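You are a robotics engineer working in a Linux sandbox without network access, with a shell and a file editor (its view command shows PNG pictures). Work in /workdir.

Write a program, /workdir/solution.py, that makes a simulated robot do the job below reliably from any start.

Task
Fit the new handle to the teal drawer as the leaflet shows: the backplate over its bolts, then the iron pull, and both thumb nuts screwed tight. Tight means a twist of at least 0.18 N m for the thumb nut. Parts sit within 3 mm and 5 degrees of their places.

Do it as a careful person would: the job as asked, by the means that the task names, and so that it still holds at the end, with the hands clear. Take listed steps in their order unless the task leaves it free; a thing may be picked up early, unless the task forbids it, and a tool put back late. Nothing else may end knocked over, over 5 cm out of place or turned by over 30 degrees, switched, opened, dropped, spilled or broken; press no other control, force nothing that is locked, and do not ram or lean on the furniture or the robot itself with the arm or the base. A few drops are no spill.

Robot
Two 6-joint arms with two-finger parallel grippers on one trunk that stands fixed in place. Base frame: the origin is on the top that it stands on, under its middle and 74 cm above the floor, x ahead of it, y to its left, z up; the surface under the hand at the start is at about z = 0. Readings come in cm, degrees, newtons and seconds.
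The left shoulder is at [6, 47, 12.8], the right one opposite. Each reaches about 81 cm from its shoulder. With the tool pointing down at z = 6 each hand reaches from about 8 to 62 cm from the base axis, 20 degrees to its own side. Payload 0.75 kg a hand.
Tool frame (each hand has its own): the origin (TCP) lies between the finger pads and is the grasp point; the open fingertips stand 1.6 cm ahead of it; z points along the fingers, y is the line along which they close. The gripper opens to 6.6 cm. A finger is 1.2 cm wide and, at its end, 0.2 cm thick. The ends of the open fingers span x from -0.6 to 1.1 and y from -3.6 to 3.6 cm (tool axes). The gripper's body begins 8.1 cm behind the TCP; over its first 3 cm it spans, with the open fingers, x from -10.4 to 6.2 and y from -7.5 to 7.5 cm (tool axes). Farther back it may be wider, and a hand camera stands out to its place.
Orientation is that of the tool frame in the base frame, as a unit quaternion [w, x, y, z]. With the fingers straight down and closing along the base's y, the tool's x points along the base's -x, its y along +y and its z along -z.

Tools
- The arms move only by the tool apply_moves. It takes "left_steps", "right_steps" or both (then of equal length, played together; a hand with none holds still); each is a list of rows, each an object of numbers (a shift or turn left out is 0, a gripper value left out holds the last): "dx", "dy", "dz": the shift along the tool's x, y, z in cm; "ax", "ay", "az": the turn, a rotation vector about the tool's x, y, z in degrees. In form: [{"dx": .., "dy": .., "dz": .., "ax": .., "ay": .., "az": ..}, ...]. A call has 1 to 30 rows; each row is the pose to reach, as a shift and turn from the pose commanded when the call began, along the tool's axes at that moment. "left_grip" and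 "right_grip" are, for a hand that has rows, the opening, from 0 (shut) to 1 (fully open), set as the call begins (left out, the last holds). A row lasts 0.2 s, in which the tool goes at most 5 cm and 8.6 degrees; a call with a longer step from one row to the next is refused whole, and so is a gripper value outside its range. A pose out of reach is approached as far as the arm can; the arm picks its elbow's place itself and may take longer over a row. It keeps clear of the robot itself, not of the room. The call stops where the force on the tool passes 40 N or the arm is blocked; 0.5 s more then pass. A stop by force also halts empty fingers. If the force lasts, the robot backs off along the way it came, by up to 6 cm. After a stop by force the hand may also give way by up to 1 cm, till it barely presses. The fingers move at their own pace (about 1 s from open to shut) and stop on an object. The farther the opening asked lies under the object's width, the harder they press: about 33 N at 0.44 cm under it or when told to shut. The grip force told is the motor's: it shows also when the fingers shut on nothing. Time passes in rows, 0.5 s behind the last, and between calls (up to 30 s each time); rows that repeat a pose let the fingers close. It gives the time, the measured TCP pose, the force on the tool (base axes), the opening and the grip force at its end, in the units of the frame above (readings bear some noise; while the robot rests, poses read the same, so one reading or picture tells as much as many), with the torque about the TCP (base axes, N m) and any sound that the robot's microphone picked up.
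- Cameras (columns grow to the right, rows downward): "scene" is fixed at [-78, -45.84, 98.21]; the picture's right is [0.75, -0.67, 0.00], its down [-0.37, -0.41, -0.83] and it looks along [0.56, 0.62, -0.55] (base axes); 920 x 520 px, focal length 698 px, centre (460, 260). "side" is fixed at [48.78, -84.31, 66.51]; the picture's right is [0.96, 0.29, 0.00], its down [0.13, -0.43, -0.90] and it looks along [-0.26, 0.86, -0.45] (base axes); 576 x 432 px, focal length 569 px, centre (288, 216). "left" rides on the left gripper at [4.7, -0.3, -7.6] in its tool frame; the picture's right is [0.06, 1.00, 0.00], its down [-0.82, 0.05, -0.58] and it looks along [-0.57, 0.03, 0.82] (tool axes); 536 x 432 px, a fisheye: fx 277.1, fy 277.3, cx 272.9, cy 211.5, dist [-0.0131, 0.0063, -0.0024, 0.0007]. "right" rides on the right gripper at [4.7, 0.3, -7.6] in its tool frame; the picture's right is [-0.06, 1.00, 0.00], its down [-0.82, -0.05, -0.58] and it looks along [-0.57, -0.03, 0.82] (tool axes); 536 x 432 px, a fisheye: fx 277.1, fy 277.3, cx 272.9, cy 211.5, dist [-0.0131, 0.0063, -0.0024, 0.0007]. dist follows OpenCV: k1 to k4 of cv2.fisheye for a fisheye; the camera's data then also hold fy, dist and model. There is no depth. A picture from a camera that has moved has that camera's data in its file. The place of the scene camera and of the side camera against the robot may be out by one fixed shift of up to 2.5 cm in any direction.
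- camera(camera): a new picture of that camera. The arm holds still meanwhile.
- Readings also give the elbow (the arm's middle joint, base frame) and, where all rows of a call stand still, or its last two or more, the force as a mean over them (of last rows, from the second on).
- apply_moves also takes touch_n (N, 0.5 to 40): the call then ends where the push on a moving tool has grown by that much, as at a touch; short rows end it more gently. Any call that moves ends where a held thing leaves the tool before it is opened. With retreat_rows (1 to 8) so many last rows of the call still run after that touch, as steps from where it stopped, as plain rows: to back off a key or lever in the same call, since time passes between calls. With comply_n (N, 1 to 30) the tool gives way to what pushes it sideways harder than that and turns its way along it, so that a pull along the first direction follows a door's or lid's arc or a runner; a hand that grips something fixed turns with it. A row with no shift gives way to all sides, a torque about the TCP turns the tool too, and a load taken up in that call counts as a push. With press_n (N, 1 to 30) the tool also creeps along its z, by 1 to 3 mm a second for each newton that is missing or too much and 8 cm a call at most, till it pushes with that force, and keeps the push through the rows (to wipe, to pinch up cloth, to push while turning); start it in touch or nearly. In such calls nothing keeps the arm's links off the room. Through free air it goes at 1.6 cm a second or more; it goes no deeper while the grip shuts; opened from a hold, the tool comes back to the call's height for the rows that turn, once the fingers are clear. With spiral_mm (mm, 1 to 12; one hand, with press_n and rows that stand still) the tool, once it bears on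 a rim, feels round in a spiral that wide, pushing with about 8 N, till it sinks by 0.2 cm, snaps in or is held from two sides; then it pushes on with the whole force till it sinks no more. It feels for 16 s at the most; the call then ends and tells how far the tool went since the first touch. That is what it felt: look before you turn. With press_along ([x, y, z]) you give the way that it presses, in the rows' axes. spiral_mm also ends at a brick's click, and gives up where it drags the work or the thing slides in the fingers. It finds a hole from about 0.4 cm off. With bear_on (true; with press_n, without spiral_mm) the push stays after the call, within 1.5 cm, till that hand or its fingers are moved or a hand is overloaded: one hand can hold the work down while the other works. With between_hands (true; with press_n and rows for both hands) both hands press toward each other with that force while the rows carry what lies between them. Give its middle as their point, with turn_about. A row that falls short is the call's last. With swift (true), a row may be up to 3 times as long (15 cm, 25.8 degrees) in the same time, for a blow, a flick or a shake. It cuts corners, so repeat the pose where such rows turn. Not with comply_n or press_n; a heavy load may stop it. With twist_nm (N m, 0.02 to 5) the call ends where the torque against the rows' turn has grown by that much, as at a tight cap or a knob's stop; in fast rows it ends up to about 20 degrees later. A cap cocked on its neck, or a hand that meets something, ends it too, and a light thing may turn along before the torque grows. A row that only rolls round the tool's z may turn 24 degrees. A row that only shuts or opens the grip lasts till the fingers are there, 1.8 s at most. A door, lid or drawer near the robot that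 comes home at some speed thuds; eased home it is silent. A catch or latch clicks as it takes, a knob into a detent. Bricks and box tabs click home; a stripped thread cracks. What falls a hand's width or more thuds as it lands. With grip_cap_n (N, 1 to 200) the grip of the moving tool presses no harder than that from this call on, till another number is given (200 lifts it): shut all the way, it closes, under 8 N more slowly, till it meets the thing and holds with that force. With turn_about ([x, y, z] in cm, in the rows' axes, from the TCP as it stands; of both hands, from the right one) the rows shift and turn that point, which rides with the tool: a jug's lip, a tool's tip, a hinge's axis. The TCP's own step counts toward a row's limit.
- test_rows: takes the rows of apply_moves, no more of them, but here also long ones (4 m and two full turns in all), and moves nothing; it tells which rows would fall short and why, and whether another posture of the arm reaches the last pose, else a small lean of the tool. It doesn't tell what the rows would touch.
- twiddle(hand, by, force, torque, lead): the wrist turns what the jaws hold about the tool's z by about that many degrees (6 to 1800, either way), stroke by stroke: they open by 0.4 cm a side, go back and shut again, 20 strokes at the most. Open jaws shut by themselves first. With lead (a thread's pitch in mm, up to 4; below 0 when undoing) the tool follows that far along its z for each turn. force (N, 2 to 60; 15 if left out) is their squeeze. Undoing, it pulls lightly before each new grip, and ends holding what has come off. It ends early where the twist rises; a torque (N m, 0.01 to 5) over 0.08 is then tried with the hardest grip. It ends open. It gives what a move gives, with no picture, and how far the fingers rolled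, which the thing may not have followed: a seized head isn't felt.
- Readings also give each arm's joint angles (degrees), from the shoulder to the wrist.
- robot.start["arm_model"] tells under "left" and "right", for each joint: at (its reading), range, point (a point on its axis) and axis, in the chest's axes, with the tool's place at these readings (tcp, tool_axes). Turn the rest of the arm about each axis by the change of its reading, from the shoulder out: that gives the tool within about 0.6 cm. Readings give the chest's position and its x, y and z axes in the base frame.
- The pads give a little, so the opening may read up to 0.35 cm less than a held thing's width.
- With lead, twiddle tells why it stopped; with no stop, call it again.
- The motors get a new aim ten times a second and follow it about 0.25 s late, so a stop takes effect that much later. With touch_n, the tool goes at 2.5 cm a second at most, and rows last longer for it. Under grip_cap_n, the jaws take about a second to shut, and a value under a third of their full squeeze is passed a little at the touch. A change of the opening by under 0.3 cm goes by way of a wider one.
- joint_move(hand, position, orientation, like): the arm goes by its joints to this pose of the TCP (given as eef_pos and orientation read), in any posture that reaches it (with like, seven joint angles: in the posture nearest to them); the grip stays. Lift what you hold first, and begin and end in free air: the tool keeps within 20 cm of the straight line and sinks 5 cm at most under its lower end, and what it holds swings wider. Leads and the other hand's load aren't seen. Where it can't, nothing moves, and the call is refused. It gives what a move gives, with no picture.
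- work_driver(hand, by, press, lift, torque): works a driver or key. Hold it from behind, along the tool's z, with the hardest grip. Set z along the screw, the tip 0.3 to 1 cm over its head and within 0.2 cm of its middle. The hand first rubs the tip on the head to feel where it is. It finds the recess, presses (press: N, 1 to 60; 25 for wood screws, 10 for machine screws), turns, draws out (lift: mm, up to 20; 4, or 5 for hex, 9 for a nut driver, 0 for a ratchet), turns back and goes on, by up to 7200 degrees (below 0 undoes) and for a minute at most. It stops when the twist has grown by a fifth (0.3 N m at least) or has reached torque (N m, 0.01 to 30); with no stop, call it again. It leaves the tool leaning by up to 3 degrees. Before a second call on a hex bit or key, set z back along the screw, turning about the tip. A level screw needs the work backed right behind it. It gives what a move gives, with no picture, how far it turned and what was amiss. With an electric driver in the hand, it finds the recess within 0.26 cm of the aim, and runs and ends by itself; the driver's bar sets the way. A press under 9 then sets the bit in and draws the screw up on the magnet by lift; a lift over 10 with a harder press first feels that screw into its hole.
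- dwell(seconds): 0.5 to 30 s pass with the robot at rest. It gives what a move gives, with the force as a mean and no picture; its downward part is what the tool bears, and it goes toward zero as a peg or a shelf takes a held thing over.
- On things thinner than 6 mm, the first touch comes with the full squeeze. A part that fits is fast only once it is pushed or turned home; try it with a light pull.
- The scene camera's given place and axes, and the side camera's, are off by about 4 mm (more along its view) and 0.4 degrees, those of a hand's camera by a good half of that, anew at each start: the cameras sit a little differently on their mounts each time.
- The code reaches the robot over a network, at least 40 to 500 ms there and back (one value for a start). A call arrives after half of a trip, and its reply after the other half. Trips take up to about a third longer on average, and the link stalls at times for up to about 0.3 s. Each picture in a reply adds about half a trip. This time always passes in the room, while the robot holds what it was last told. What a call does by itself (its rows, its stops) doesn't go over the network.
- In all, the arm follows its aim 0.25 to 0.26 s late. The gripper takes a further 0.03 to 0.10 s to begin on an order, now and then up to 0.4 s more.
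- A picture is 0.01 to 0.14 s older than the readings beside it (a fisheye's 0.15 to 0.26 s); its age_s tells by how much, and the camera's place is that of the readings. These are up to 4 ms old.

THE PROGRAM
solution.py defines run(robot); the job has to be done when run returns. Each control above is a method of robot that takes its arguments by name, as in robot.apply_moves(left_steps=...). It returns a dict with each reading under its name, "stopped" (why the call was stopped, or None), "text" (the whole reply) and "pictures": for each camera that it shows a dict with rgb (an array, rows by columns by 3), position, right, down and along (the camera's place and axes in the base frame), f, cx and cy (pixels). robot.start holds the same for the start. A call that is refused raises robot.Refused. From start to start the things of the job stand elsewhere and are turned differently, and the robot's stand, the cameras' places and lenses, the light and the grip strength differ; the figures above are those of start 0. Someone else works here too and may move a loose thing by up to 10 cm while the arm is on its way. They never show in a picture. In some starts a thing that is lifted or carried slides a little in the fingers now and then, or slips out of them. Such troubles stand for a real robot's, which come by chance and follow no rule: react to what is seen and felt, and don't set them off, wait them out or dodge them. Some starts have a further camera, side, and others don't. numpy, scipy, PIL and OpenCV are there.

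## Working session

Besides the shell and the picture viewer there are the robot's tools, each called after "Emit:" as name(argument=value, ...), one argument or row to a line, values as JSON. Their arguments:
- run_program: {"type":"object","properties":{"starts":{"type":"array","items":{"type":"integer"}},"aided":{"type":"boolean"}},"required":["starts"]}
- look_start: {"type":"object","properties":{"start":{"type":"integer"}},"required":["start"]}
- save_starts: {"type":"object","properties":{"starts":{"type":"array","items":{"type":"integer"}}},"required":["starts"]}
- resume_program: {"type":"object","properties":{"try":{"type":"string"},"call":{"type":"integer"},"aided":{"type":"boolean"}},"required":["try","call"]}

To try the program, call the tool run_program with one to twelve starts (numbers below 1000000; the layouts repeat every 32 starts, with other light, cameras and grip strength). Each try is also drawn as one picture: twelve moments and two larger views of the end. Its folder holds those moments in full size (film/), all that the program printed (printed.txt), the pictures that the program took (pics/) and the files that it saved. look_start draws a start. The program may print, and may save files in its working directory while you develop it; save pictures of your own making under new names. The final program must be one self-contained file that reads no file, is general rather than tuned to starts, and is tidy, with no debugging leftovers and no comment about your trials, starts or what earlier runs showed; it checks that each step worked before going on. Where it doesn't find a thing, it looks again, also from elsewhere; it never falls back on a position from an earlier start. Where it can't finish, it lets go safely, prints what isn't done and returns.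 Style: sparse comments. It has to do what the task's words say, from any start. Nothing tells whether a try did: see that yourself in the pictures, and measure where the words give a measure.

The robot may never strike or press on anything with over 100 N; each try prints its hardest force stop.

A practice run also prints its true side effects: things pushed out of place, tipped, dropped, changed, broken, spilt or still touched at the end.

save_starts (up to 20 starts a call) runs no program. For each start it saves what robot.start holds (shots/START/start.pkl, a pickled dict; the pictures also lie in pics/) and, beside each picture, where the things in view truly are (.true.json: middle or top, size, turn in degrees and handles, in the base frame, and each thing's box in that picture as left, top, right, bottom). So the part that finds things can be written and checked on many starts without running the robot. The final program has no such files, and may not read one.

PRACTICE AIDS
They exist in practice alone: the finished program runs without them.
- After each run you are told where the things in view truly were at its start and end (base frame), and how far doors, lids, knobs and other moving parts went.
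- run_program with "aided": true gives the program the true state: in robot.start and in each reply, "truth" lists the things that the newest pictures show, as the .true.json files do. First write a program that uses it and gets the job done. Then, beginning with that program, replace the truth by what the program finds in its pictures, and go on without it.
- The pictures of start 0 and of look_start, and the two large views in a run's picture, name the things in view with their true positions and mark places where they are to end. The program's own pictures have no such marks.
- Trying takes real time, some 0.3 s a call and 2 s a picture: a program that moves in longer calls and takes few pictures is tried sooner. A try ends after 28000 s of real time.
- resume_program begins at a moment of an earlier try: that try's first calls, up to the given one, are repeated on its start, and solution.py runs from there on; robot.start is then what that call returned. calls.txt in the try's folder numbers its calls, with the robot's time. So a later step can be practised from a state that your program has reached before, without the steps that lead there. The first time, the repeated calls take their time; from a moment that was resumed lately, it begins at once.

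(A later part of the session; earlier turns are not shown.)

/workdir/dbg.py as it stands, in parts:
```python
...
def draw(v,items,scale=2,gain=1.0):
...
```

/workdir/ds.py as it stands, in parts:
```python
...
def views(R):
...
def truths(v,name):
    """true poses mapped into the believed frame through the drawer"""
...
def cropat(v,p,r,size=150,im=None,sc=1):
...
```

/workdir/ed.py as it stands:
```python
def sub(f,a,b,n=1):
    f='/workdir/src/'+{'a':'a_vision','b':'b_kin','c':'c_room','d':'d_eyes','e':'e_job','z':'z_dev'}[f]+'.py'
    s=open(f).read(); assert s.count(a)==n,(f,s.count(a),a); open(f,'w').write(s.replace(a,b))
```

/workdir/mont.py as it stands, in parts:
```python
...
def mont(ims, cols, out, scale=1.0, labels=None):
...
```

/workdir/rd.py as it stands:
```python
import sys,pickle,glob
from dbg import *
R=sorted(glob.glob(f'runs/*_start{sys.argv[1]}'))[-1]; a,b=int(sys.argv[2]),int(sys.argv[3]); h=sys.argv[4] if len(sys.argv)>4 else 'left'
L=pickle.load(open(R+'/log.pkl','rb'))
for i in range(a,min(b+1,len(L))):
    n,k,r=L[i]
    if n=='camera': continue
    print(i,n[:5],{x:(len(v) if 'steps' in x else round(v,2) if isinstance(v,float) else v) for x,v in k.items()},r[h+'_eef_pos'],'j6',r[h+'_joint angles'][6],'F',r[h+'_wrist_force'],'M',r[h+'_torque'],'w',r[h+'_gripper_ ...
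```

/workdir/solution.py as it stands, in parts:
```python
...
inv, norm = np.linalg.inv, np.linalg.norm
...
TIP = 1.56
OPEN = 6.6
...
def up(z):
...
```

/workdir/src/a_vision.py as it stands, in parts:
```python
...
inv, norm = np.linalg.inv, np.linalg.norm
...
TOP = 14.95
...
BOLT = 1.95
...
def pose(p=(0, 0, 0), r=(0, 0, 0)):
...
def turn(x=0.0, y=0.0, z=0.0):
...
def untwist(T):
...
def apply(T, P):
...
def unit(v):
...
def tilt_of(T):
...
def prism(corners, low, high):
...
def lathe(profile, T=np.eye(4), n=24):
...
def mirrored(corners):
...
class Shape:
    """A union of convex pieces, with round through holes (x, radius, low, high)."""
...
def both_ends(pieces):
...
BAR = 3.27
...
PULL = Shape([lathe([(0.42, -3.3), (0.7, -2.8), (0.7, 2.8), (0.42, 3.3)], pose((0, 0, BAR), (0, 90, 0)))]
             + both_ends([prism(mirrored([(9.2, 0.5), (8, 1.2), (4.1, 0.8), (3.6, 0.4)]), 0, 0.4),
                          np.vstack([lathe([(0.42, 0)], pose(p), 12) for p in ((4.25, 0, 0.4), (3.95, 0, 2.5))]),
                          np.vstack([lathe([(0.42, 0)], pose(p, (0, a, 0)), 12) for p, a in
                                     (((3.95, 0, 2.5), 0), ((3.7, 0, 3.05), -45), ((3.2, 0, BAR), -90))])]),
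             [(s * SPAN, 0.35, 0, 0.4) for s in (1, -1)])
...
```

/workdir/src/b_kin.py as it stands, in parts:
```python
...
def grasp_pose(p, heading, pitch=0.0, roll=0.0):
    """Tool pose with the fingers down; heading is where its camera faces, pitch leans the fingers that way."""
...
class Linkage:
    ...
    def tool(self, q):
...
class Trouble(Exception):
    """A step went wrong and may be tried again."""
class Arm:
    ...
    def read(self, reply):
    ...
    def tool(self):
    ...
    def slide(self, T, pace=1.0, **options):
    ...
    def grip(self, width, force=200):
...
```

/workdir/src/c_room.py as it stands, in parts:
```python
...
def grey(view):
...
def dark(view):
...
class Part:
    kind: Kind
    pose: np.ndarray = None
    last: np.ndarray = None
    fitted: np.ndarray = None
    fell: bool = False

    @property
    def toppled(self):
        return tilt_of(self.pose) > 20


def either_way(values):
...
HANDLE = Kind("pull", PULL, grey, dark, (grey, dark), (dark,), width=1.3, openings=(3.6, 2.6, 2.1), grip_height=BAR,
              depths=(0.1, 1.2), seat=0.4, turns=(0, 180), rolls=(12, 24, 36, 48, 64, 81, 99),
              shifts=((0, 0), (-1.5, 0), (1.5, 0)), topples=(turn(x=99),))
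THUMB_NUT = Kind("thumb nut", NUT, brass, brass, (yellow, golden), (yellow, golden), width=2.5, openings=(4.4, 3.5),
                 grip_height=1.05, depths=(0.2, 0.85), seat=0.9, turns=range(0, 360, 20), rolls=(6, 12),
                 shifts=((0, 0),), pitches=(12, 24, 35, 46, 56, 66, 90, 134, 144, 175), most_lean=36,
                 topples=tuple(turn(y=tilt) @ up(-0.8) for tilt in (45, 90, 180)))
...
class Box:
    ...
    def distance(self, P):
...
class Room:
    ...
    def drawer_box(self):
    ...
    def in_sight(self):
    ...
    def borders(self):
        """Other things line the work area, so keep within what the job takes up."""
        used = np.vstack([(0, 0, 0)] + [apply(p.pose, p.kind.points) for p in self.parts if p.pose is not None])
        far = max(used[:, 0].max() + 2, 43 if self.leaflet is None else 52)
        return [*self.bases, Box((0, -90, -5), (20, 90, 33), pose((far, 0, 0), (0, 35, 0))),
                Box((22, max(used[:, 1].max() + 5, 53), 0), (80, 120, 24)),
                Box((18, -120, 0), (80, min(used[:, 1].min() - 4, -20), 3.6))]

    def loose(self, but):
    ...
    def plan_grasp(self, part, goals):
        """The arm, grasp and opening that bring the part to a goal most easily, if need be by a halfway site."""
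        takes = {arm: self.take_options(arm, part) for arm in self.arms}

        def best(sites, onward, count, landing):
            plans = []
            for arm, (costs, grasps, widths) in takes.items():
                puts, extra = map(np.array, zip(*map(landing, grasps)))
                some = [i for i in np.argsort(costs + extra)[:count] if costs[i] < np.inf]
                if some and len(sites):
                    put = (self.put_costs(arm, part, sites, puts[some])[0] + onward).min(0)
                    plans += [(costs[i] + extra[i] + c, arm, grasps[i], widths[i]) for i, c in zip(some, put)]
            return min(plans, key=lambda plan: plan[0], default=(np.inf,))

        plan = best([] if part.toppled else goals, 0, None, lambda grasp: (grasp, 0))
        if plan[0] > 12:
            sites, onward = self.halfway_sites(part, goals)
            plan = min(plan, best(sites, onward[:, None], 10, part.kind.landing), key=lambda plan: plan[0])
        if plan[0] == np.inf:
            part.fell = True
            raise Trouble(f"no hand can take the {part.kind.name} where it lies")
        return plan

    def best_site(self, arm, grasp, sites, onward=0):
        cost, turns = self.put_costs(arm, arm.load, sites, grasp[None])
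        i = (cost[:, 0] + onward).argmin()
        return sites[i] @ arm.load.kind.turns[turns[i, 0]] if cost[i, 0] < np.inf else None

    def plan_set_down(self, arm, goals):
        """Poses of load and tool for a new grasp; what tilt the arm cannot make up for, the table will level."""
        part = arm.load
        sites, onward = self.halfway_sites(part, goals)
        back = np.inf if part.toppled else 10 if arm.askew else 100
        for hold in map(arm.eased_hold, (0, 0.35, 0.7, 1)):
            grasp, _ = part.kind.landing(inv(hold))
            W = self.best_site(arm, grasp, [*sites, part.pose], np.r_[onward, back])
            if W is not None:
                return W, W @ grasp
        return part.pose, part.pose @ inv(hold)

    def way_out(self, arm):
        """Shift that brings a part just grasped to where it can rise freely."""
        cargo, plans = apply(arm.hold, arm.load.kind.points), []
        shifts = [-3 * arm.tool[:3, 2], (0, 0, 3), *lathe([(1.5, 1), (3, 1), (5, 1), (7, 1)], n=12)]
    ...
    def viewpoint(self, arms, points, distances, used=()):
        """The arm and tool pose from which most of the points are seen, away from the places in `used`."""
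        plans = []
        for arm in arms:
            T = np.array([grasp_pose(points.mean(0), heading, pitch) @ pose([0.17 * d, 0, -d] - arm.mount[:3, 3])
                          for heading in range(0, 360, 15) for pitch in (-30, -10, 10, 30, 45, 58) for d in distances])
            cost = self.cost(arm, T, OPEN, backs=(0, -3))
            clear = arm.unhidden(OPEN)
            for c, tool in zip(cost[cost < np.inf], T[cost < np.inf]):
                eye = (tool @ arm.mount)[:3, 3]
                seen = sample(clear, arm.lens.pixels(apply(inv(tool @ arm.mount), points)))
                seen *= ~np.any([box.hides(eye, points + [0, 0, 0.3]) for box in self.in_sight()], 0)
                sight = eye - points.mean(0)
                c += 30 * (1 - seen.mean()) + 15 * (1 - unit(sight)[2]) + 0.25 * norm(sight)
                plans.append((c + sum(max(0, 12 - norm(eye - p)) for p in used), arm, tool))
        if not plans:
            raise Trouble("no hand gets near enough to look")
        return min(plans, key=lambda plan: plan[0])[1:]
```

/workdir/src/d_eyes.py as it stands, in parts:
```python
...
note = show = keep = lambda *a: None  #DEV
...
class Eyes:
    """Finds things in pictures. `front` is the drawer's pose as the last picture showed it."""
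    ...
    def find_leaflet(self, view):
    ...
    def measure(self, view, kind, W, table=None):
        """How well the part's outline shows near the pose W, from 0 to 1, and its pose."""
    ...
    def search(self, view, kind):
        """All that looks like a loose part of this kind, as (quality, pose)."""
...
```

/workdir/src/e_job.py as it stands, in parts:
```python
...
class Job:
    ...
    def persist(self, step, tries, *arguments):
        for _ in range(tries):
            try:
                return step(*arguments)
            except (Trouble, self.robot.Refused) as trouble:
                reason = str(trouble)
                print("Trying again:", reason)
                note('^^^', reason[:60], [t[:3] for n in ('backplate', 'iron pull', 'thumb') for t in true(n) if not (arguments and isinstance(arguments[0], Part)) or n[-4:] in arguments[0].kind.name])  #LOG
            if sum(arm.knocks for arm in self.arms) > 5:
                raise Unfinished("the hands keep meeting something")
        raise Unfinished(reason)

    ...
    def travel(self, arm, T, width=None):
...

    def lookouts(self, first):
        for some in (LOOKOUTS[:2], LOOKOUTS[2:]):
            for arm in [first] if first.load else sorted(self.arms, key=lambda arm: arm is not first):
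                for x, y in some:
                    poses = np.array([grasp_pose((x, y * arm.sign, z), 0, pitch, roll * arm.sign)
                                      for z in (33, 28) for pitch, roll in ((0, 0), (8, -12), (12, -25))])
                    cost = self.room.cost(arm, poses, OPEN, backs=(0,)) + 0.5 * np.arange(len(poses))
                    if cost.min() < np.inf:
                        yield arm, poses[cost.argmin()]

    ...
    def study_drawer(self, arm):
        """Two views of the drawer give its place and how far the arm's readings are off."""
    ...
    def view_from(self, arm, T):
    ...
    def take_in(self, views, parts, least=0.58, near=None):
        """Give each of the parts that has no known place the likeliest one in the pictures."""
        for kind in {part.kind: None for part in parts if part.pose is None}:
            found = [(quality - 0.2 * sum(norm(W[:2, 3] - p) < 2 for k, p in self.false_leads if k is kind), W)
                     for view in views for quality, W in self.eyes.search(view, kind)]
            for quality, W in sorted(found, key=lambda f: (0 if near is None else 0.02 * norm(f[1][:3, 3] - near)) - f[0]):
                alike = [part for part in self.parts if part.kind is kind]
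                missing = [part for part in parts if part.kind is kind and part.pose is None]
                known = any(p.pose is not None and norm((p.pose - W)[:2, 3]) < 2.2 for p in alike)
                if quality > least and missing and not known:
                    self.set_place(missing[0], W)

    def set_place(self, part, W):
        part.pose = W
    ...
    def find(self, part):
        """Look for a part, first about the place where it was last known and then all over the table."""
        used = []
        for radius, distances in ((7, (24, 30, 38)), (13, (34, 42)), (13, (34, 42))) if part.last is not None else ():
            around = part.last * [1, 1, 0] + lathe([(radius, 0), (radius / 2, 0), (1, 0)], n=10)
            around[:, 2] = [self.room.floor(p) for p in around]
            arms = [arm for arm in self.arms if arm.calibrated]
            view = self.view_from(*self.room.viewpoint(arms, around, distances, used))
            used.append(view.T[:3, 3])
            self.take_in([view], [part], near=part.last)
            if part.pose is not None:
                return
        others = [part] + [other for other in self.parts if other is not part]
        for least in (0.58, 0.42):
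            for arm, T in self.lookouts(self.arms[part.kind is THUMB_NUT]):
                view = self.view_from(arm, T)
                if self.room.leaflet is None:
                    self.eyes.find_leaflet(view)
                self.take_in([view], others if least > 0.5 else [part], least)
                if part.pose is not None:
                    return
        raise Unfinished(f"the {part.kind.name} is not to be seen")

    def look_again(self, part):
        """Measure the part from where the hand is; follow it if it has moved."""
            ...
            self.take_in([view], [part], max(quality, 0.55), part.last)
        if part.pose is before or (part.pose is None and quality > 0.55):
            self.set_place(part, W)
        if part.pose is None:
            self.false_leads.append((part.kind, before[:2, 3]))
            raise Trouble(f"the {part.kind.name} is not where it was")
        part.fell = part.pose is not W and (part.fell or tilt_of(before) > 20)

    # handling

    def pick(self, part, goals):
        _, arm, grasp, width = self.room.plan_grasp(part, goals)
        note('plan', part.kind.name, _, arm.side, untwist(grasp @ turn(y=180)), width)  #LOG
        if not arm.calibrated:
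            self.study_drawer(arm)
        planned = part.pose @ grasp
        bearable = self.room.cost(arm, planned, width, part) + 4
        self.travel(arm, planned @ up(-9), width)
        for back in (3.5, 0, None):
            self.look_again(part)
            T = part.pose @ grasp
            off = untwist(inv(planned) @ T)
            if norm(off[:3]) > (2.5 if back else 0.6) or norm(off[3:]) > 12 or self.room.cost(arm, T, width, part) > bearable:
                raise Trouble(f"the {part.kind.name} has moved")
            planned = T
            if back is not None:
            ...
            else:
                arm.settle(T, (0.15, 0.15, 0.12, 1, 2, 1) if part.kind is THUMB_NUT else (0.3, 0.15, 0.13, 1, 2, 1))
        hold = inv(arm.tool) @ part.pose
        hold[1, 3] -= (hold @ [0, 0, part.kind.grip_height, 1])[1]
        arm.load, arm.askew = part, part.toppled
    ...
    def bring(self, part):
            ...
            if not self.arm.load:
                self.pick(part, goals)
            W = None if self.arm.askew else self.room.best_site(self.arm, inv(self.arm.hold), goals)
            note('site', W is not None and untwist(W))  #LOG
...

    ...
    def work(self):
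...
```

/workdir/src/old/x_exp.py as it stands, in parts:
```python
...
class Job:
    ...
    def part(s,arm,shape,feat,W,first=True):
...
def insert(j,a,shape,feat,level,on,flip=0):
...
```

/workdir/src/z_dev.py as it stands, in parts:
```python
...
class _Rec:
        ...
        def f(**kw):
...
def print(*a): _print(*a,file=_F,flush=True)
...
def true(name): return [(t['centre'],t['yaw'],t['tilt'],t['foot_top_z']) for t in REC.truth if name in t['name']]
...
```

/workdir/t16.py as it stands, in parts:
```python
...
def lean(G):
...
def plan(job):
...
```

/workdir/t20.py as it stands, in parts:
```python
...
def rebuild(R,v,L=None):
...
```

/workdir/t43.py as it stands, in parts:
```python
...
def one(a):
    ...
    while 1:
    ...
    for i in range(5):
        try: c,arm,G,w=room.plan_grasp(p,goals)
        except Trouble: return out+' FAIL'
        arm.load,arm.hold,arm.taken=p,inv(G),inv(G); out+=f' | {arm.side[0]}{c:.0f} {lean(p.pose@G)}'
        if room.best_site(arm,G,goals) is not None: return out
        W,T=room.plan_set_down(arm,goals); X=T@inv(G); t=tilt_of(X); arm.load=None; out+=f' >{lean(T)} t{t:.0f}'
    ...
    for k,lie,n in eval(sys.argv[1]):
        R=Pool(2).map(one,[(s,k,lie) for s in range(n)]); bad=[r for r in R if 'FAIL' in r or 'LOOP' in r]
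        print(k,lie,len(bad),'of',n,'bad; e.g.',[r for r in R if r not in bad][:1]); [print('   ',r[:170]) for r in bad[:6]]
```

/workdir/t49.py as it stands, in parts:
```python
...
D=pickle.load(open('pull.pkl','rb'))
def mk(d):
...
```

```bash
cd /workdir && cp src/a_vision.py /tmp/a_old.py && cat > /tmp/e.py <<'E'
from ed import sub
sub('a','BAR = 3.27','BAR = 3.2')
sub('a','''PULL = Shape([lathe([(0.42, -3.3), (0.7, -2.8), (0.7, 2.8), (0.42, 3.3)], pose((0, 0, BAR), (0, 90, 0)))]
             + both_ends([prism(mirrored([(9.2, 0.5), (8, 1.2), (4.1, 0.8), (3.6, 0.4)]), 0, 0.4),
                          np.vstack([lathe([(0.42, 0)], pose(p), 12) for p in ((4.25, 0, 0.4), (3.95, 0, 2.5))]),
                          np.vstack([lathe([(0.42, 0)], pose(p, (0, a, 0)), 12) for p, a in
                                     (((3.95, 0, 2.5), 0), ((3.7, 0, 3.05), -45), ((3.2, 0, BAR), -90))])]),
''','''PULL = Shape([lathe([(0.42, -3.5), (0.71, -2.8), (0.71, 2.8), (0.42, 3.5)], pose((0, 0, BAR), (0, 90, 0)))]
             + both_ends([prism(mirrored([(9.2, 0.54), (8, 1.24), (4.1, 0.8), (3.83, 0.58)]), 0, 0.4),
                          np.vstack([lathe([(0.42, 0)], pose(p), 12) for p in ((4.5, 0, 0.4), (4.1, 0, 2.5))]),
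                          np.vstack([lathe([(0.42, 0)], pose(p, (0, a, 0)), 12) for p, a in
                                     (((4.1, 0, 2.5), 0), ((3.85, 0, 2.83), -45), ((3.4, 0, BAR), -90))])]),
''')
E
PYTHONPATH=. python3 /tmp/e.py; cat > t51.py <<'E'
from t49 import *
sys.path.insert(0,'/tmp'); import a_old, types, collections
from multiprocessing import Pool
import c_room
def hue(v,c=10,s=.7): return cv2.GaussianBlur(200*(v.b-v.r)/(v.b+v.r+c),(0,0),s)
V={'old':(a_old.PULL,(grey,dark)),'new':(PULL,(grey,dark)),'hue':(PULL,(hue,)),'hue+d.5':(PULL,(hue,lambda v:.5*dark(v))),'hue+d.25':(PULL,(hue,lambda v:.25*dark(v))),'hue+grey':(PULL,(lambda v:hue(v)*.5+grey(v)*.5,)),'hg+d':(PULL,(lambda v:hue(v)*.5+grey(v)*.5,lambda v:.35*dark(v)))}
room=types.SimpleNamespace(belief=None,floor=lambda p:1); eyes=Eyes(room)
def one(i):
    d=D[i]; v=mk(d); rng=np.random.default_rng(i); out={}
    W=pose([*rng.normal(0,.3,2),0])@d['W']; N=pose([*unit(rng.normal(0,1,2))*5,0])@d['W']@turn(z=rng.normal(0,25))
    for k,(S,e) in V.items():
        HANDLE.shape,HANDLE.edges=S,e; q,X=eyes.measure(v,HANDLE,W); out[k]=(q,eyes.measure(v,HANDLE,N)[0],untwist(inv(d['W'])@X))
    return out
if __name__=='__main__':
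  for tag,lo,hi in (('table',0,22),('table',22,50),('side',0,26),('side',26,50)):
    I=[i for i,d in enumerate(D) if d['tag']==tag and lo<d['far']<=hi]; R=Pool(2).map(one,I); print(tag,lo,len(I))
    for k in V:
        q=np.array([r[k][0] for r in R]); n=np.array([r[k][1] for r in R]); print('  %9s'%k,np.percentile(q,[0,5,15,50]),'neg',np.percentile(n,[50,90,100]))
E
python3 t51.py
```

```text
table 0 60
        old [0.06 0.17 0.25 0.79] neg [0.07 0.21 0.36]
        new [0.05 0.19 0.27 0.89] neg [0.08 0.22 0.38]
        hue [0.02 0.14 0.72 0.88] neg [0.03 0.14 0.33]
    hue+d.5 [0.07 0.18 0.68 0.93] neg [0.05 0.21 0.36]
   hue+d.25 [0.03 0.11 0.76 0.91] neg [0.04 0.14 0.33]
   hue+grey [0.04 0.18 0.81 0.91] neg [0.03 0.13 0.31]
       hg+d [0.08 0.15 0.71 0.9 ] neg [0.05 0.17 0.33]
table 22 49
        old [0.   0.   0.   0.65] neg [0.15 0.3  0.38]
        new [0.   0.   0.   0.68] neg [0.14 0.3  0.38]
        hue [0.   0.   0.   0.68] neg [0.03 0.18 0.25]
    hue+d.5 [0.   0.   0.   0.71] neg [0.04 0.22 0.26]
   hue+d.25 [0.   0.   0.   0.71] neg [0.03 0.19 0.23]
   hue+grey [0.   0.   0.   0.68] neg [0.03 0.17 0.26]
       hg+d [0.   0.   0.   0.68] neg [0.03 0.19 0.33]
side 0 16
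        old [0.42 0.43 0.44 0.5 ] neg [0.1  0.18 0.31]
        new [0.38 0.41 0.44 0.58] neg [0.11 0.19 0.23]
        hue [0.63 0.67 0.69 0.77] neg [0.02 0.12 0.24]
    hue+d.5 [0.66 0.7  0.74 0.81] neg [0.05 0.13 0.15]
   hue+d.25 [0.65 0.68 0.72 0.81] neg [0.02 0.16 0.29]
   hue+grey [0.63 0.64 0.67 0.79] neg [0.06 0.14 0.16]
       hg+d [0.64 0.66 0.68 0.77] neg [0.07 0.14 0.16]
side 26 70
        old [0.47 0.56 0.61 0.7 ] neg [0.12 0.25 0.42]
        new [0.44 0.57 0.63 0.74] neg [0.12 0.25 0.41]
        hue [0.75 0.79 0.82 0.88] neg [0.06 0.17 0.45]
    hue+d.5 [0.77 0.81 0.84 0.91] neg [0.07 0.2  0.56]
   hue+d.25 [0.75 0.79 0.83 0.88] neg [0.06 0.21 0.45]
   hue+grey [0.46 0.78 0.81 0.85] neg [0.07 0.19 0.34]
       hg+d [0.42 0.78 0.82 0.87] neg [0.07 0.19 0.37]
```

```bash
cd /workdir && cat > t52.py <<'E'
from t20 import *
from c_room import *
from multiprocessing import Pool
def hue(v,c=10,s=.7): return cv2.GaussianBlur(200*(v.b-v.r)/(v.b+v.r+c),(0,0),s)
V={'grey':(grey,(grey,dark)),'grey/hue':(grey,(hue,lambda v:.4*dark(v))),'hue':(hue,(hue,lambda v:.4*dark(v))),'mix':(lambda v:hue(v)*.5+grey(v)*.5,(hue,lambda v:.4*dark(v)))}
def one(R):
    L=pickle.load(open(R+'/log.pkl','rb')); out=[]; ns=[int(os.path.basename(f)[1:4]) for f in glob.glob(R+'/d*search.jpg')]
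    vs=[v for v in views(R) if v.kept['n'] in ns and truths(v,'iron pull') and truths(v,'iron pull')[0][0][2]<3]
    for v in vs[:12 if R.endswith('030_start20') else 3]:
        job,arm=rebuild(R,v,L); c,yaw,tilt=truths(v,'iron pull')[0]; o={}
        for k,(t,e) in V.items():
            HANDLE.on_table,HANDLE.edges=t,e; F=job.eyes.search(v,HANDLE)
            ok=[norm((apply(W,(0,0,2))-c)[:2])<1.8 and abs(tilt_of(W)-tilt)<20 for q,W in F]
            o[k]=(max([f[0] for f,x in zip(F,ok) if x],default=0),max([f[0] for f,x in zip(F,ok) if not x],default=0))
        out.append((v.name,tilt,o))
    return out
if __name__=='__main__':
    runs={}
    for R in sorted(glob.glob('runs/02[3478]_start*')+glob.glob('runs/030_start*')):
        if os.path.exists(R+'/views.pkl'): runs[R.split('start')[1]]=R
    res=Pool(2).map(one,list(runs.values()),1); print(len(res))
    for k in V:
        best=np.array([max(o[k][0] for n,t,o in r[:2]) for r in res if r]); neg=np.array([o[k][1] for r in res for n,t,o in r]); side=np.array([o[k][0] for r in res for n,t,o in r if t>50])
        print('%9s'%k,'survey best',np.sort(best)[:6],np.median(best).round(2),'neg',np.sort(neg)[-6:],'side',side)
E
time python3 t52.py
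```

```text
29
     grey survey best [0.   0.   0.   0.52 0.59 0.64] 0.7 neg [0.65 0.67 0.68 0.68 0.7  0.7 ] side [0.64 0.64 0.51 0.65 0.69 0.65 0.   0.65 0.   0.6 ]
 grey/hue survey best [0.   0.   0.   0.49 0.59 0.6 ] 0.73 neg [0.61 0.61 0.65 0.66 0.7  0.71] side [0.72 0.73 0.76 0.73 0.77 0.76 0.   0.78 0.   0.76]
      hue survey best [0.   0.   0.   0.56 0.6  0.63] 0.76 neg [0.61 0.63 0.66 0.67 0.67 0.71] side [0.78 0.78 0.81 0.79 0.84 0.78 0.   0.83 0.   0.83]
      mix survey best [0.   0.   0.   0.56 0.61 0.62] 0.75 neg [0.61 0.63 0.64 0.66 0.67 0.71] side [0.76 0.77 0.81 0.77 0.82 0.78 0.   0.8  0.   0.81]
real	2m36.640s
user	5m4.014s
sys	0m2.529s
```

```bash
cd /workdir && cat > /tmp/e.py <<'E'
from ed import sub
sub('c','''    return view.b - 1.5 * view.r
''','''    return cv2.GaussianBlur(200 * (view.b - view.r) / (view.b + view.r + 10), (0, 0), 0.7)
''')
sub('c','''def yellow(view):''','''def dim(view):
    return -0.4 * view.g


def yellow(view):''')
sub('c','(grey, dark), (dark,)','(grey, dim), (dark,)')
E
PYTHONPATH=. python3 /tmp/e.py; cat > t53.py <<'E'
from t20 import *
from c_room import *
from multiprocessing import Pool
def one(R):
    L=pickle.load(open(R+'/log.pkl','rb')); out=[]; ns=[int(os.path.basename(f)[1:4]) for f in glob.glob(R+'/d*search.jpg')]
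    vs=[v for v in views(R) if v.kept['n'] in ns and truths(v,'iron pull') and truths(v,'iron pull')[0][0][2]<3]; best=0
    for v in vs[:40 if R.endswith('030_start20') else 2]:
        job,arm=rebuild(R,v,L); c,yaw,tilt=truths(v,'iron pull')[0]
        for q,W in job.eyes.search(v,HANDLE):
            ok=norm((apply(W,(0,0,2))-c)[:2])<1.8 and abs(tilt_of(W)-tilt)<20
            if ok: best=max(best,q)
            elif q>.56 and q>best-.06: out.append((f'{v.name} {q:.2f} b{best:.2f} t{tilt_of(W):.0f} d{norm((apply(W,(0,0,2))-c)[:2]):.1f}',cropat(v,W[:3,3],13,250,draw(v,[(PULL,inv(v.T)@W)],2),2)))
    if best<.6: out.append((f'{v.name} MISS {best:.2f}',cropat(vs[0],c,13,250)))
    return out
if __name__=='__main__':
    runs={}
    for R in sorted(glob.glob('runs/02[3478]_start*')+glob.glob('runs/030_start*')):
        if os.path.exists(R+'/views.pkl'): runs[R.split('start')[1]]=R
    res=sum(Pool(2).map(one,list(runs.values()),1),[]); print(len(res)); mont([r[1] for r in res[:24]],6,'v/a.png',1,[r[0] for r in res[:24]])
E
python3 t53.py
```

```text
5
```

View /workdir/v/a.png

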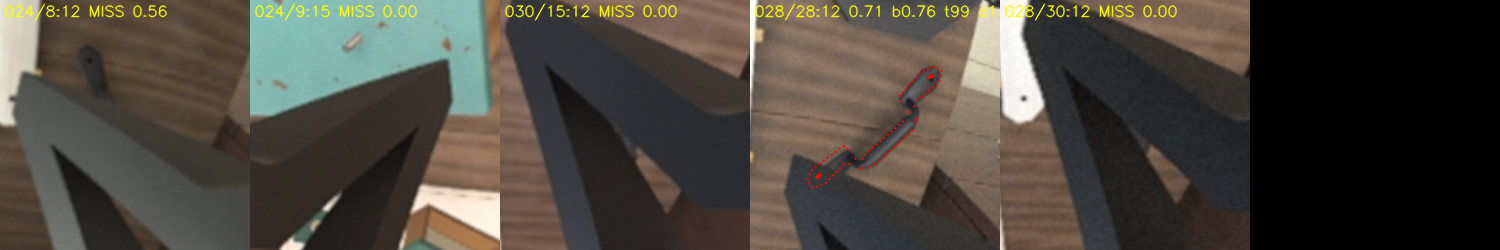

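```bash
cd /workdir && for s in 21 23; do grep -E "^([0-9]+) (plan b|grasped|\^\^\^ the back| part back| held)" runs/030_start$s/notes.txt | head -22 | cut -c1-130; done; python3 rd.py 21 24 28 left;  python3 rd.py 21 43 47 left; python3 rd.py 23 42 46 left
```

```text
13 plan backplate 0.57 left [ -0.25   0.     1.21   0.    -0.   180.  ] 6.6
16  part backplate 0.97 [ 0.11 -0.15 -0.01 -0.01 -0.06 -0.04]
19  part backplate 0.98 [ 0.01  0.01 -0.03 -0.    0.05 -0.04]
22  part backplate 0.99 [-0.    0.04 -0.01 -0.02  0.05 -0.06]
26 grasped 3.9 [ -0.31   0.    -1.32   0.44  -0.27 179.97]
28 ^^^ the backplate is not in the fingers [([19.7, 17.6, 0.3], -145.0, 179)]
35  part backplate 1.0 [-0.08 -0.01  0.13  0.02  0.04 -0.09]
35 plan backplate 6.27 left [ 0.53  0.8   1.49  0.   12.    0.  ] 6.6
38  part backplate 0.97 [-0.12 -0.02 -0.    0.   -0.03 -0.04]
41  part backplate 0.98 [-0.    0.03 -0.02  0.   -0.08 -0.02]
44  part backplate 0.98 [-0.01  0.01 -0.05 -0.    0.01 -0.02]
45 grasped 3.9 [ -0.19  -0.    -1.64  -0.11 -12.3    0.44]
47 ^^^ the backplate is not in the fingers [([17.8, 22.9, 0.2], -128.0, 180)]
54  part backplate 0.95 [-0.14 -0.02 -0.   -0.03  0.2  -0.13]
54 plan backplate 0.21 left [ -0.25   0.     1.55   0.    -0.   180.  ] 6.6
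57  part backplate 0.97 [ 0.2  -0.01 -0.   -0.02  0.02 -0.  ]
60  part backplate 0.97 [ 0.    0.05 -0.01 -0.03  0.11 -0.  ]
63  part backplate 0.98 [-0.06  0.02  0.   -0.03 -0.1  -0.02]
64 grasped 3.9 [  -0.18    0.     -1.6    -0.07    0.25 -179.91]
69  held 0.96 0.03 [  -0.22    0.01   -1.58   -0.13    0.68 -179.98]
72  held 0.98 0.06 [  -0.22    0.01   -1.58   -0.12    0.42 -179.98]
77  held 0.97 -0.02 [  -0.23    0.01   -1.57    0.74    0.24 -179.97]
14 plan backplate 3.92 left [ -0.25  -0.08   1.     0.    -9.42 179.75] 6.6
17  part backplate 0.97 [ 0.01  0.13  0.02  0.02 -0.07  0.14]
20  part backplate 0.97 [-0.02 -0.03  0.01  0.02  0.03 -0.01]
23  part backplate 0.91 [-0.   -0.04 -0.    0.05  0.09  0.05]
25 grasped 3.91 [  -0.31    0.02   -1.03    0.17    9.21 -179.58]
27 ^^^ the backplate is not in the fingers [([32.8, 37.7, 0.2], -10.0, 0)]
33  part backplate 0.97 [-0.02  0.03  0.08 -0.01 -0.05  0.15]
33 plan backplate 0.68 left [ -0.53   0.     1.51 -18.82   0.   179.01] 6.6
36  part backplate 0.97 [ 0.05 -0.02 -0.01 -0.01 -0.1  -0.12]
39  part backplate 0.97 [-0.05 -0.02 -0.02 -0.   -0.14  0.15]
42  part backplate 0.98 [-0.06 -0.01 -0.02 -0.02  0.1  -0.08]
43 grasped 3.91 [  -0.22    0.     -1.67   18.92    0.1  -178.94]
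46 ^^^ the backplate is not in the fingers [([37.1, 36.4, 0.5], -41.0, 2)]
52  part backplate 0.98 [-0.07 -0.02 -0.02 -0.1   0.    0.06]
52 plan backplate 0.01 left [ -0.25   0.     1.34   0.    -0.   180.  ] 6.6
55  part backplate 0.97 [ 0.09  0.01 -0.01 -0.02 -0.13 -0.06]
58  part backplate 0.96 [-0.08 -0.03 -0.03 -0.06  0.01 -0.06]
61  part backplate 0.97 [-0.05 -0.01 -0.03 -0.09  0.01  0.03]
62 grasped 3.91 [  -0.14    0.     -1.43    0.22    0.26 -179.84]
68  held 0.96 -0.1 [  -0.14    0.02   -1.61    0.07    0.3  -179.73]
71  held 0.96 -0.04 [  -0.13    0.02   -1.61    0.12    0.16 -179.74]
78  held 0.98 0.04 [  -0.19    0.01   -1.61   -0.28    0.39 -179.79]
24 apply {'left_steps': 1} [33.41, 26.79, 2.54] j6 18.0 F [3.4, -2.2, -4.7] M [-0.05, -0.06, 0.01] w 6.6 0.2
25 apply {'left_steps': 1} [33.48, 26.76, 2.79] j6 18.3 F [6.5, -5.3, -3.1] M [0.1, 0.12, -0.04] w 6.6 0.0
26 apply {'grip_cap_n': 200, 'left_steps': 3, 'left_grip': 0.0} [33.46, 26.78, 2.79] j6 18.2 F [6.7, -4.8, -0.1] M [0.09, 0.17, 0.02] w 3.9 32.8
27 apply {'left_steps': 7} [33.3, 26.84, 5.51] j6 18.3 F [0.8, -0.4, -7.2] M [-0.2, -0.16, 0.02] w 3.9 33.1
28 apply {'left_steps': 16} [33.08, 19.53, 23.38] j6 -21.7 F [5.7, -6.6, 3.1] M [0.05, 0.14, -0.03] w 0.0 26.1
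43 dwell {'seconds': 0.5} [19.66, 18.6, 1.85] j6 80.1 F [1.1, 1.5, 10.5] M [-0.05, -0.07, -0.08] w 6.51 0.1
45 apply {'grip_cap_n': 200, 'left_steps': 3, 'left_grip': 0.0} [19.75, 18.48, 1.85] j6 80.1 F [3.1, -2.5, 12.0] M [0.3, 0.28, -0.22] w 3.9 32.5
46 apply {'left_steps': 6} [20.21, 19.04, 4.61] j6 81.0 F [-0.5, -1.3, -6.8] M [-0.19, -0.12, 0.11] w 3.9 32.8
47 apply {'left_steps': 20} [20.24, 19.06, 15.23] j6 86.5 F [0.6, 0.6, 4.3] M [0.09, 0.13, -0.02] w 0.0 24.5
43 apply {'grip_cap_n': 200, 'left_steps': 3, 'left_grip': 0.0} [33.28, 37.37, 1.65] j6 5.7 F [-1.3, 0.1, 10.3] M [0.14, 0.04, -0.01] w 3.91 33.3
44 apply {'left_steps': 4} [33.34, 37.34, 2.45] j6 6.4 F [0.8, 0.8, -6.6] M [-0.16, -0.17, 0.06] w 3.91 32.7
45 apply {'left_steps': 3} [31.96, 36.59, 2.53] j6 7.8 F [7.3, -1.7, -3.8] M [0.12, 0.15, -0.11] w 3.91 32.2
46 apply {'left_steps': 14} [34.5, 30.93, 18.11] j6 2.0 F [7.4, -3.3, 1.8] M [0.08, 0.11, 0.0] w 0.0 25.7
```

```bash
cd /workdir && sed -i 's/\.fell\b/.unsure/g; s/    fell: bool/    unsure: bool/' src/*.py && cat > /tmp/e.py <<'E'
from ed import sub
sub('c','''[apply(p.pose, p.kind.points) for p in self.parts if p.pose is not None])''','''[apply(p.pose, p.kind.points) for p in self.parts
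                                        if p.pose is not None and not p.unsure])''')
sub('c','''        if plan[0] == np.inf:
            part.unsure = True
            raise Trouble(f"no hand can take the {part.kind.name} where it lies")
        return plan
''','''        return plan

    def plan_drag(self, part):
        """For a part that no hand can take: the arm, the pose of its shut fingers on the part, and where to draw it."""
        kind, boxes = part.kind, self.in_sight() + self.borders()
        shifts = lathe([(7, 0), (4, 0)], n=12)
        clouds = apply(part.pose, kind.points) + np.linspace(0, shifts, 4)[..., None, :]
        gaps = np.array([np.min([box.gap(cloud) for box in boxes], 0) for cloud in clouds])
        free = np.all([box.gap(clouds[-1]) > 0 for box in self.loose(part)] + [gaps.min(0) > gaps[0] - 0.5], 0)
        spine = apply(part.pose, [(x, 0, kind.grip_height) for x, y in kind.shifts if y == 0])
        tops = spine + [0, 0, kind.high[2] - kind.grip_height]
        leans = list(itertools.product(tops, range(0, 360, 20), either_way((12, 24, 35))))
        T = np.array([grasp_pose(*lean) @ pose((-0.35 + 0.5 * np.sign(lean[2]), 0, -TIP)) for lean in leans])
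        awkward = np.array([norm(top - tops[0]) + (pitch / 15) ** 2 for top, _, pitch in leans])
        plans = [(np.inf,)]
        for arm in self.arms:
            first = self.cost(arm, T, 0, part) + awkward
            for shift, gap in zip(shifts[free], gaps[-1, free]):
                cost = first + self.cost(arm, pose(shift) @ T, 0, part, (0,)) - 4 * min(gap, 9)
                plans.append((cost.min(), arm, inv(part.pose) @ T[cost.argmin()], shift))
        return min(plans, key=lambda plan: plan[0])
''')
sub('e','''    def pick(self, part, goals):
        _, arm, grasp, width = self.room.plan_grasp(part, goals)
        note('plan', part.kind.name, _, arm.side, untwist(grasp @ turn(y=180)), width)  #LOG
        if not arm.calibrated:
''','''    def approach(self, part, arm, grasp, width):
        note('plan', part.kind.name, arm.side, untwist(part.pose), untwist(grasp @ turn(y=180)), width)  #LOG
        if not arm.calibrated:
''')
sub('e','''        hold = inv(arm.tool) @ part.pose
''','''
    def drag(self, part):
        cost, *plan = self.room.plan_drag(part)
        if cost == np.inf:
            part.unsure = True
            raise Trouble(f"no hand can get at the {part.kind.name} where it lies")
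        arm, touch, shift = plan
        note('drag', cost, shift)  #LOG
        self.approach(part, arm, inv(part.pose) @ up(0.6) @ part.pose @ touch, 3)
        arm.grip(0)
        T = up(-0.6) @ part.pose @ touch
        part.pose, part.unsure = pose(shift) @ part.pose, True
        for T in (T, pose(shift) @ T, pose(shift) @ T @ up(-4)):
            arm.slide(T, 0.6)

    def pick(self, part, arm, grasp, width):
        self.approach(part, arm, grasp, width)
        hold = inv(arm.tool) @ part.pose
''')
sub('e','''                self.pick(part, goals)
''','''                cost, *plan = self.room.plan_grasp(part, goals)
                if cost == np.inf:
                    self.drag(part)
                    continue
                self.pick(part, *plan)
''')
sub('e','''                if quality > least and missing and not known:
                    self.set_place(missing[0], W)
''','''                if quality > least and missing and not known:
                    self.set_place(missing[0], W)
                    missing[0].unsure |= quality < 0.68 or missing[0].toppled
''')
sub('e','''        part.unsure = part.pose is not W and (part.unsure or tilt_of(before) > 20)
''','''        part.unsure = part.pose is not W and (part.unsure or tilt_of(before) > 20)
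''')
sub('e','''        used = []
        for radius, distances in''','''        views = []
        for radius, distances in''')
sub('e','''            view = self.view_from(*self.room.viewpoint(arms, around, distances, used))
            used.append(view.T[:3, 3])
            self.take_in([view], [part], near=part.last)
''','''            views.append(self.view_from(*self.room.viewpoint(arms, around, distances, [v.T[:3, 3] for v in views])))
            self.take_in(views[-1:], [part], near=part.last)
''')
sub('e','''        for least in (0.58, 0.42):
            for arm, T in self.lookouts(self.arms[part.kind is THUMB_NUT]):
                view = self.view_from(arm, T)
                if self.room.leaflet is None:
                    self.eyes.find_leaflet(view)
                self.take_in([view], others if least > 0.5 else [part], least)
                if part.pose is not None:
                    return
''','''        for heading in (0, 60):
            for arm, T in self.lookouts(self.arms[part.kind is THUMB_NUT], heading):
                views.append(self.view_from(arm, T))
                if self.room.leaflet is None:
                    self.eyes.find_leaflet(views[-1])
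                self.take_in(views[-1:], others)
                if part.pose is not None:
                    return
            self.take_in(views, [part], 0.48, part.last)
            if part.pose is not None:
                return
            views.clear()
''')
sub('e','def lookouts(self, first):','def lookouts(self, first, heading=0):')
sub('e','''grasp_pose((x, y * arm.sign, z), 0, pitch, roll * arm.sign)
''','''grasp_pose((x, y * arm.sign, z), 0, pitch, roll * arm.sign) @ turn(z=heading * arm.sign)
''')
sub('e','''            if not self.arm.load and part.unsure:
                arms = [arm for arm in self.arms if arm.calibrated]
                self.travel(*self.room.viewpoint(arms, apply(part.pose, part.kind.points), (14, 18, 23, 30)), OPEN)
                self.look_again(part)
''','''            for _ in range(2):
                if not self.arm.load and part.unsure:
                    self.inspect(part)
            part.unsure = False
''')
sub('e','''    # handling
''','''    def inspect(self, part):
        arm, T = self.room.viewpoint(self.arms, apply(part.pose, part.kind.points), (14, 18, 23, 30, 38))
        if not arm.calibrated:
            self.study_drawer(arm)
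        self.travel(arm, T, OPEN)
        self.look_again(part)

    # handling
''')
sub('c',''' + 0.25 * norm(sight)
''',''' + 0.25 * norm(sight) - 4 * arm.calibrated
''')
sub('e','for arm in self.arms) > 5:','for arm in self.arms) > 3:')
E
PYTHONPATH=. python3 /tmp/e.py; grep -n "arms = \[arm for" src/e_job.py; cat src/x2.py
```

```text
131:            arms = [arm for arm in self.arms if arm.calibrated]
def run(robot):
    job=Job(robot); rng=np.random.default_rng(int(abs(robot.start['left_eef_pos'][0])*1000))
    for arm in job.arms: job.eyes.fit_fingers(arm, arm.lens)
    job.persist(job.find_drawer, 3, map(View, robot.start["pictures"].values())); job.survey()
    def spill(part,name,lean,height):
        sites,onward=job.room.halfway_sites(part,[job.belief.drawer@s for s in job.seats(part)])
        sites=[s for s in sites if s[2,3]<1]
        free=[min(b.distance(s[:3,3]) for b in job.room.in_sight()+job.room.borders()+job.room.loose(part)) for s in sites]
        sites=[sites[i] for i in np.argsort(free)[-4:]]
        job.pick(part,sites); arm=job.arm
        T=np.array([grasp_pose(sites[-1][:3,3]+[0,0,height],h,*lean) for h in range(0,360,15)])
        c=job.room.cost(arm,T,4,part)+rng.random(len(T))*3
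        job.travel(arm,T[c.argmin()]); arm.load=None; arm.grip(4.4); arm.slide(up(4)@arm.tool)
        part.pose,part.last=None,arm.tool[:3,3]
    def locate(part,name):
        if part.pose is None:
            p=min((np.array(t[0]) for t in true(name)),key=lambda p:norm(p[:2]-part.last[:2]))
            job.view_from(*job.room.viewpoint([job.arm],p*[1,1,0]+lathe([(7,0),(3,0)],n=10),(24,30,38)))
            t=min(true(name),key=lambda t:norm(np.array(t[0])[:2]-part.last[:2])); note('>>',t)
            part.pose=pose((*t[0][:2],0),(0,0,t[1]*(name!='thumb')))
    def look_again(part): job.eyes.look(job.arm); p=min((np.array(t[0]) for t in true('thumb')),key=lambda p:norm(p[:2]-part.pose[:2,3])); q,W=job.eyes.measure(job.arm.look(),part.kind,part.pose); part.pose=W
    part=min(job.parts[2:],key=lambda p:1e9 if p.pose is None else -job.room.drawer_box().distance(p.pose[:3,3]))
    if part.pose is None: job.find(part)
    for i in range(8):
        try:
            locate(part,'thumb'); spill(part,'thumb',(rng.choice([-35,35]),rng.uniform(-15,15)),rng.uniform(5,9))
        except Trouble as e: note('^^^',e); job.arm.load=None; job.arm.read(robot.dwell(seconds=0.5))
    part=job.parts[1]
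    if part.pose is None: job.find(part)
    job.persist(spill,3,part,'iron pull',(0,48),6); locate(part,'iron pull')
    used=[]
    for d in ((34,40),(18,22),(14,18),(12,16)):
        v=job.view_from(*job.room.viewpoint([job.arm],part.pose[:3,3]+lathe([(4,0),(2,0)],n=10),d,used)); used.append(v.T[:3,3])
```

```bash
cd /workdir && sed -i 's/pose((-0.35 + 0.5 \* np.sign/pose((-0.35 - 0.5 * np.sign/' src/c_room.py && cat > src/x3.py <<'E'
def run(robot):
    rng=np.random.default_rng(int(abs(robot.start['left_eef_pos'][0])*1000+abs(robot.start['right_eef_pos'][2])*7919))
    class J(Job):
        def slip_on(s,W):
            arm=s.arm; part=arm.load; k=s.parts.index(part)
            if left[k]>0:
                left[k]-=1; T=up(TOP+BOLT+2.2-W[2,3])@W@inv(arm.hold); D=s.belief.drawer
                if k==0:
                    c=[pose(D[:3,1]*y+D[:3,0]*x-[0,0,8])@T for y in (-9.6,9.6) for x in (-4,0,4)]
                    cs=s.room.cost(arm,np.array(c),6,part,(0,))+rng.random(6)*5
                    if cs.min()==np.inf: return Job.slip_on(s,W)
                    s.travel(arm,c[cs.argmin()])
                else:
                    p=arm.tool[:3,3]+(T-arm.tool)[:3,3]*rng.uniform(0,.3); p[2]=rng.uniform(6,11)
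                    c=np.array([grasp_pose(p,h,*((rng.choice([-35,35]),rng.uniform(-15,15)) if k>1 else (0,rng.choice([-48,48])))) for h in range(0,360,15)])
                    cs=s.room.cost(arm,c,4,part)+rng.random(len(c))*3+[1e9*(s.room.drawer_box().distance(apply(t@arm.hold,part.kind.points)).min()<2) for t in c]
                    if cs.min()>1e8: return Job.slip_on(s,W)
                    s.travel(arm,c[cs.argmin()])
                arm.grip(part.kind.width+1.5)
            return Job.slip_on(s,W)
        def screw(s,part,seat):
            s.inspect(part); note('>> placed',true('thumb')); return 0
    left=[1,1,2,2]
    J(robot).work()
E
./build.sh src/a_vision.py src/b_kin.py src/c_room.py src/d_eyes.py src/e_job.py src/x3.py src/z_dev.py && echo ok
python3 - <<'E'
import re
for f in ('t16.py','t43.py'):
    s=open(f).read()
    s=s.replace("try: c,arm,G,w=room.plan_grasp(p,goals)\n            except Trouble as e","try: c,arm,G,w=room.plan_grasp(p,goals)\n            except ValueError as e")
    s=s.replace("""        except Trouble: return out+' FAIL'""","""        except ValueError:
            c,*r=room.plan_drag(p)
            if c==np.inf: return out+' FAIL'
            out+=f' DRAG {lean(p.pose@r[1])} {r[2].round()}'; p.pose=pose(r[2])@p.pose; continue""")
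    s=s.replace("if room.best_site(arm,G,goals) is not None: return out","if not p.toppled and room.best_site(arm,G,goals) is not None: return out")
    s=s.replace("if 'FAIL' in r or 'LOOP' in r]","if 'FAIL' in r or 'LOOP' in r or 'DRAG' in r]").replace("bad[:6]","bad[:9]")
    open(f,'w').write(s)
E
time python3 t43.py "((0,0,32),(1,1,32),(2,0,8))"
```

```text
ok
0 0 2 of 32 bad; e.g. ['0 backplate 0 [32. 37.] d10.1 | l0 p0 r0']
    3 backplate 0 [24. 18.] d4.3 DRAG p-24 r0 [-3.  6.  0.] | l0 p0 r0
    6 backplate 0 [25. 15.] d6.1 DRAG p-12 r0 [-3.  6.  0.] | l0 p0 r0
1 1 7 of 32 bad; e.g. ['0 pull 99 [36. 22.] d10.3 | l55 p0 r18 >p0 r-56 t25 [34. -2.] | l0 p0 r0']
    2 pull 99 [24. 42.] d21.2 | l70 p-12 r0 >p-12 r4 t95 [ 7. 22.] DRAG p0 r0 [-3. -2.  0.] | r73 p24 r0 >p24 r-4 t95 [34. -7.] DRAG p0 r0 [-0. -4.  0.] DRAG p0 r0 [-2. -3.  
    4 pull 99 [23. 44.] d19.9 DRAG p-24 r0 [7. 0. 0.] | l74 p12 r0 >p12 r4 t95 [ 7. 22.] | l66 p0 r0 >p0 r4 t95 [12. -8.] | l61 p24 r-18 >p24 r56 t25 [10. 22.] | l0 p0 r0
    7 pull 99 [41. 43.] d32.8 DRAG p-12 r0 [-6. -3.  0.] | l65 p0 r0 >p0 r4 t95 [11.  6.] | r64 p0 r0 >p0 r-4 t95 [10. -7.] | l64 p0 r0 >p0 r4 t95 [11. 10.] | l64 p0 r0 >p0 r
    12 pull 99 [38. 37.] d16.8 | l61 p0 r0 >p0 r4 t95 [15.  2.] | l62 p0 r0 >p0 r4 t95 [34. 39.] | l60 p0 r0 >p0 r4 t95 [15.  2.] | l62 p0 r0 >p0 r4 t95 [34. 39.] | l60 p0 r0
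    15 pull 99 [23. 16.] d2.2 DRAG p-35 r0 [0. 7. 0.] | l68 p0 r0 >p0 r-4 t95 [12. 24.] DRAG p0 r0 [7. 0. 0.] FAIL
    23 pull 99 [24. 45.] d23.7 DRAG p-12 r0 [ 6. -4.  0.] | l72 p12 r0 >p12 r4 t95 [7. 2.] | l68 p0 r0 >p0 r4 t95 [30. 39.] | l66 p0 r0 >p0 r4 t95 [7. 2.] | l68 p0 r0 >p0 r4 
    31 pull 99 [34. 13.] d3.8 DRAG p-24 r0 [0. 7. 0.] | l68 p24 r18 >p24 r-56 t25 [14. 14.] | r2 p12 r0
2 0 1 of 8 bad; e.g. ['0 thumb nut 0 [38. -2.] d16.2 | l1 p-12 r0']
    2 thumb nut 0 [ 9. -5.] d2.1 DRAG p-35 r0 [-0. -7.  0.] | r1 p0 r0
real	0m29.179s
user	0m50.841s
sys	0m0.948s
```

```bash
cd /workdir && cat > /tmp/e.py <<'E'
from ed import sub
sub('c','''        cramped = part.toppled * (np.maximum(14 - gap, 0) + 4 * abs(sites[:, :3, 0] @ part.pose[:3, 0]))
        sites, cramped = sites[gap > 3], cramped[gap > 3]
        if kind is THUMB_NUT and not part.toppled:
            sites, cramped = np.array([*sites, *(D @ pose((x, 0, 0)) for x in (-13.4, 13.4))]), 0
''','''        sites, cramped = sites[gap > 3], 0
        if part.toppled:
            leaning = sites[:, None, None] @ [[turn(x=lean) @ grasp_pose((0, 0, 2), heading) for heading in (0, 180)]
                                              for lean in (-19, 19)]
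            cramped = np.min([self.cost(arm, leaning, 2.1, part, (0, 9)) for arm in self.arms], (0, 3))
            cramped = np.minimum(cramped, 15).sum(1) + 0.5 * np.maximum(12 - gap[gap > 3], 0)
        elif kind is THUMB_NUT:
            sites = np.array([*sites, *(D @ pose((x, 0, 0)) for x in (-13.4, 13.4))])
''')
E
PYTHONPATH=. python3 /tmp/e.py; time python3 t43.py "((1,1,32),(2,3,32))"
```

```text
1 1 5 of 32 bad; e.g. ['0 pull 99 [36. 22.] d10.3 | l48 p0 r18 >p0 r-56 t25 [34. -2.] | l0 p0 r0']
    4 pull 99 [23. 44.] d19.9 DRAG p-24 r0 [7. 0. 0.] | l68 p12 r0 >p12 r4 t95 [ 8. 24.] | r60 p24 r18 >p24 r-56 t25 [ 10. -10.] | l1 p12 r0
    7 pull 99 [41. 43.] d32.8 DRAG p-12 r0 [-6. -3.  0.] | l60 p0 r0 >p0 r4 t95 [ 8. 16.] | l48 p0 r-18 >p0 r56 t25 [38. 30.] | l2 p12 r12
    15 pull 99 [23. 16.] d2.2 DRAG p-35 r0 [0. 7. 0.] | l63 p0 r0 >p0 r-4 t95 [12. 24.] DRAG p0 r0 [7. 0. 0.] FAIL
    23 pull 99 [24. 45.] d23.7 DRAG p-12 r0 [ 6. -4.  0.] | l79 p0 r0 >p0 r4 t95 [ 8. 24.] | r75 p24 r18 >p24 r-56 t25 [ 10. -10.] | l1 p12 r0
    31 pull 99 [34. 13.] d3.8 DRAG p-24 r0 [0. 7. 0.] | l61 p24 r18 >p24 r-56 t25 [14. 14.] | r2 p12 r0
2 3 1 of 32 bad; e.g. ['0 thumb nut 180 [40. -3.] d18.5 | r46 p-36 r0 >p42 r0 t102 [34.  5.] | l26 p44 r0 >p-36 r-5 t10 [30. -6.] | l1 p-12 r0']
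    23 thumb nut 180 [13. 17.] d6.6 | l49 p-36 r0 >p42 r0 t102 [ 9. 22.] | l47 p0 r0 >p5 r0 t95 [ 9. 14.] | l46 p0 r0 >p5 r0 t95 [ 9. 22.] | l46 p0 r0 >p5 r0 t95 [ 9. 14.] | 
real	1m31.314s
user	2m51.589s
sys	0m2.396s
```

```bash
cd /workdir && ./build.sh src/a_vision.py src/b_kin.py src/c_room.py src/d_eyes.py src/e_job.py src/x3.py src/z_dev.py && echo ok
```

```text
ok
```

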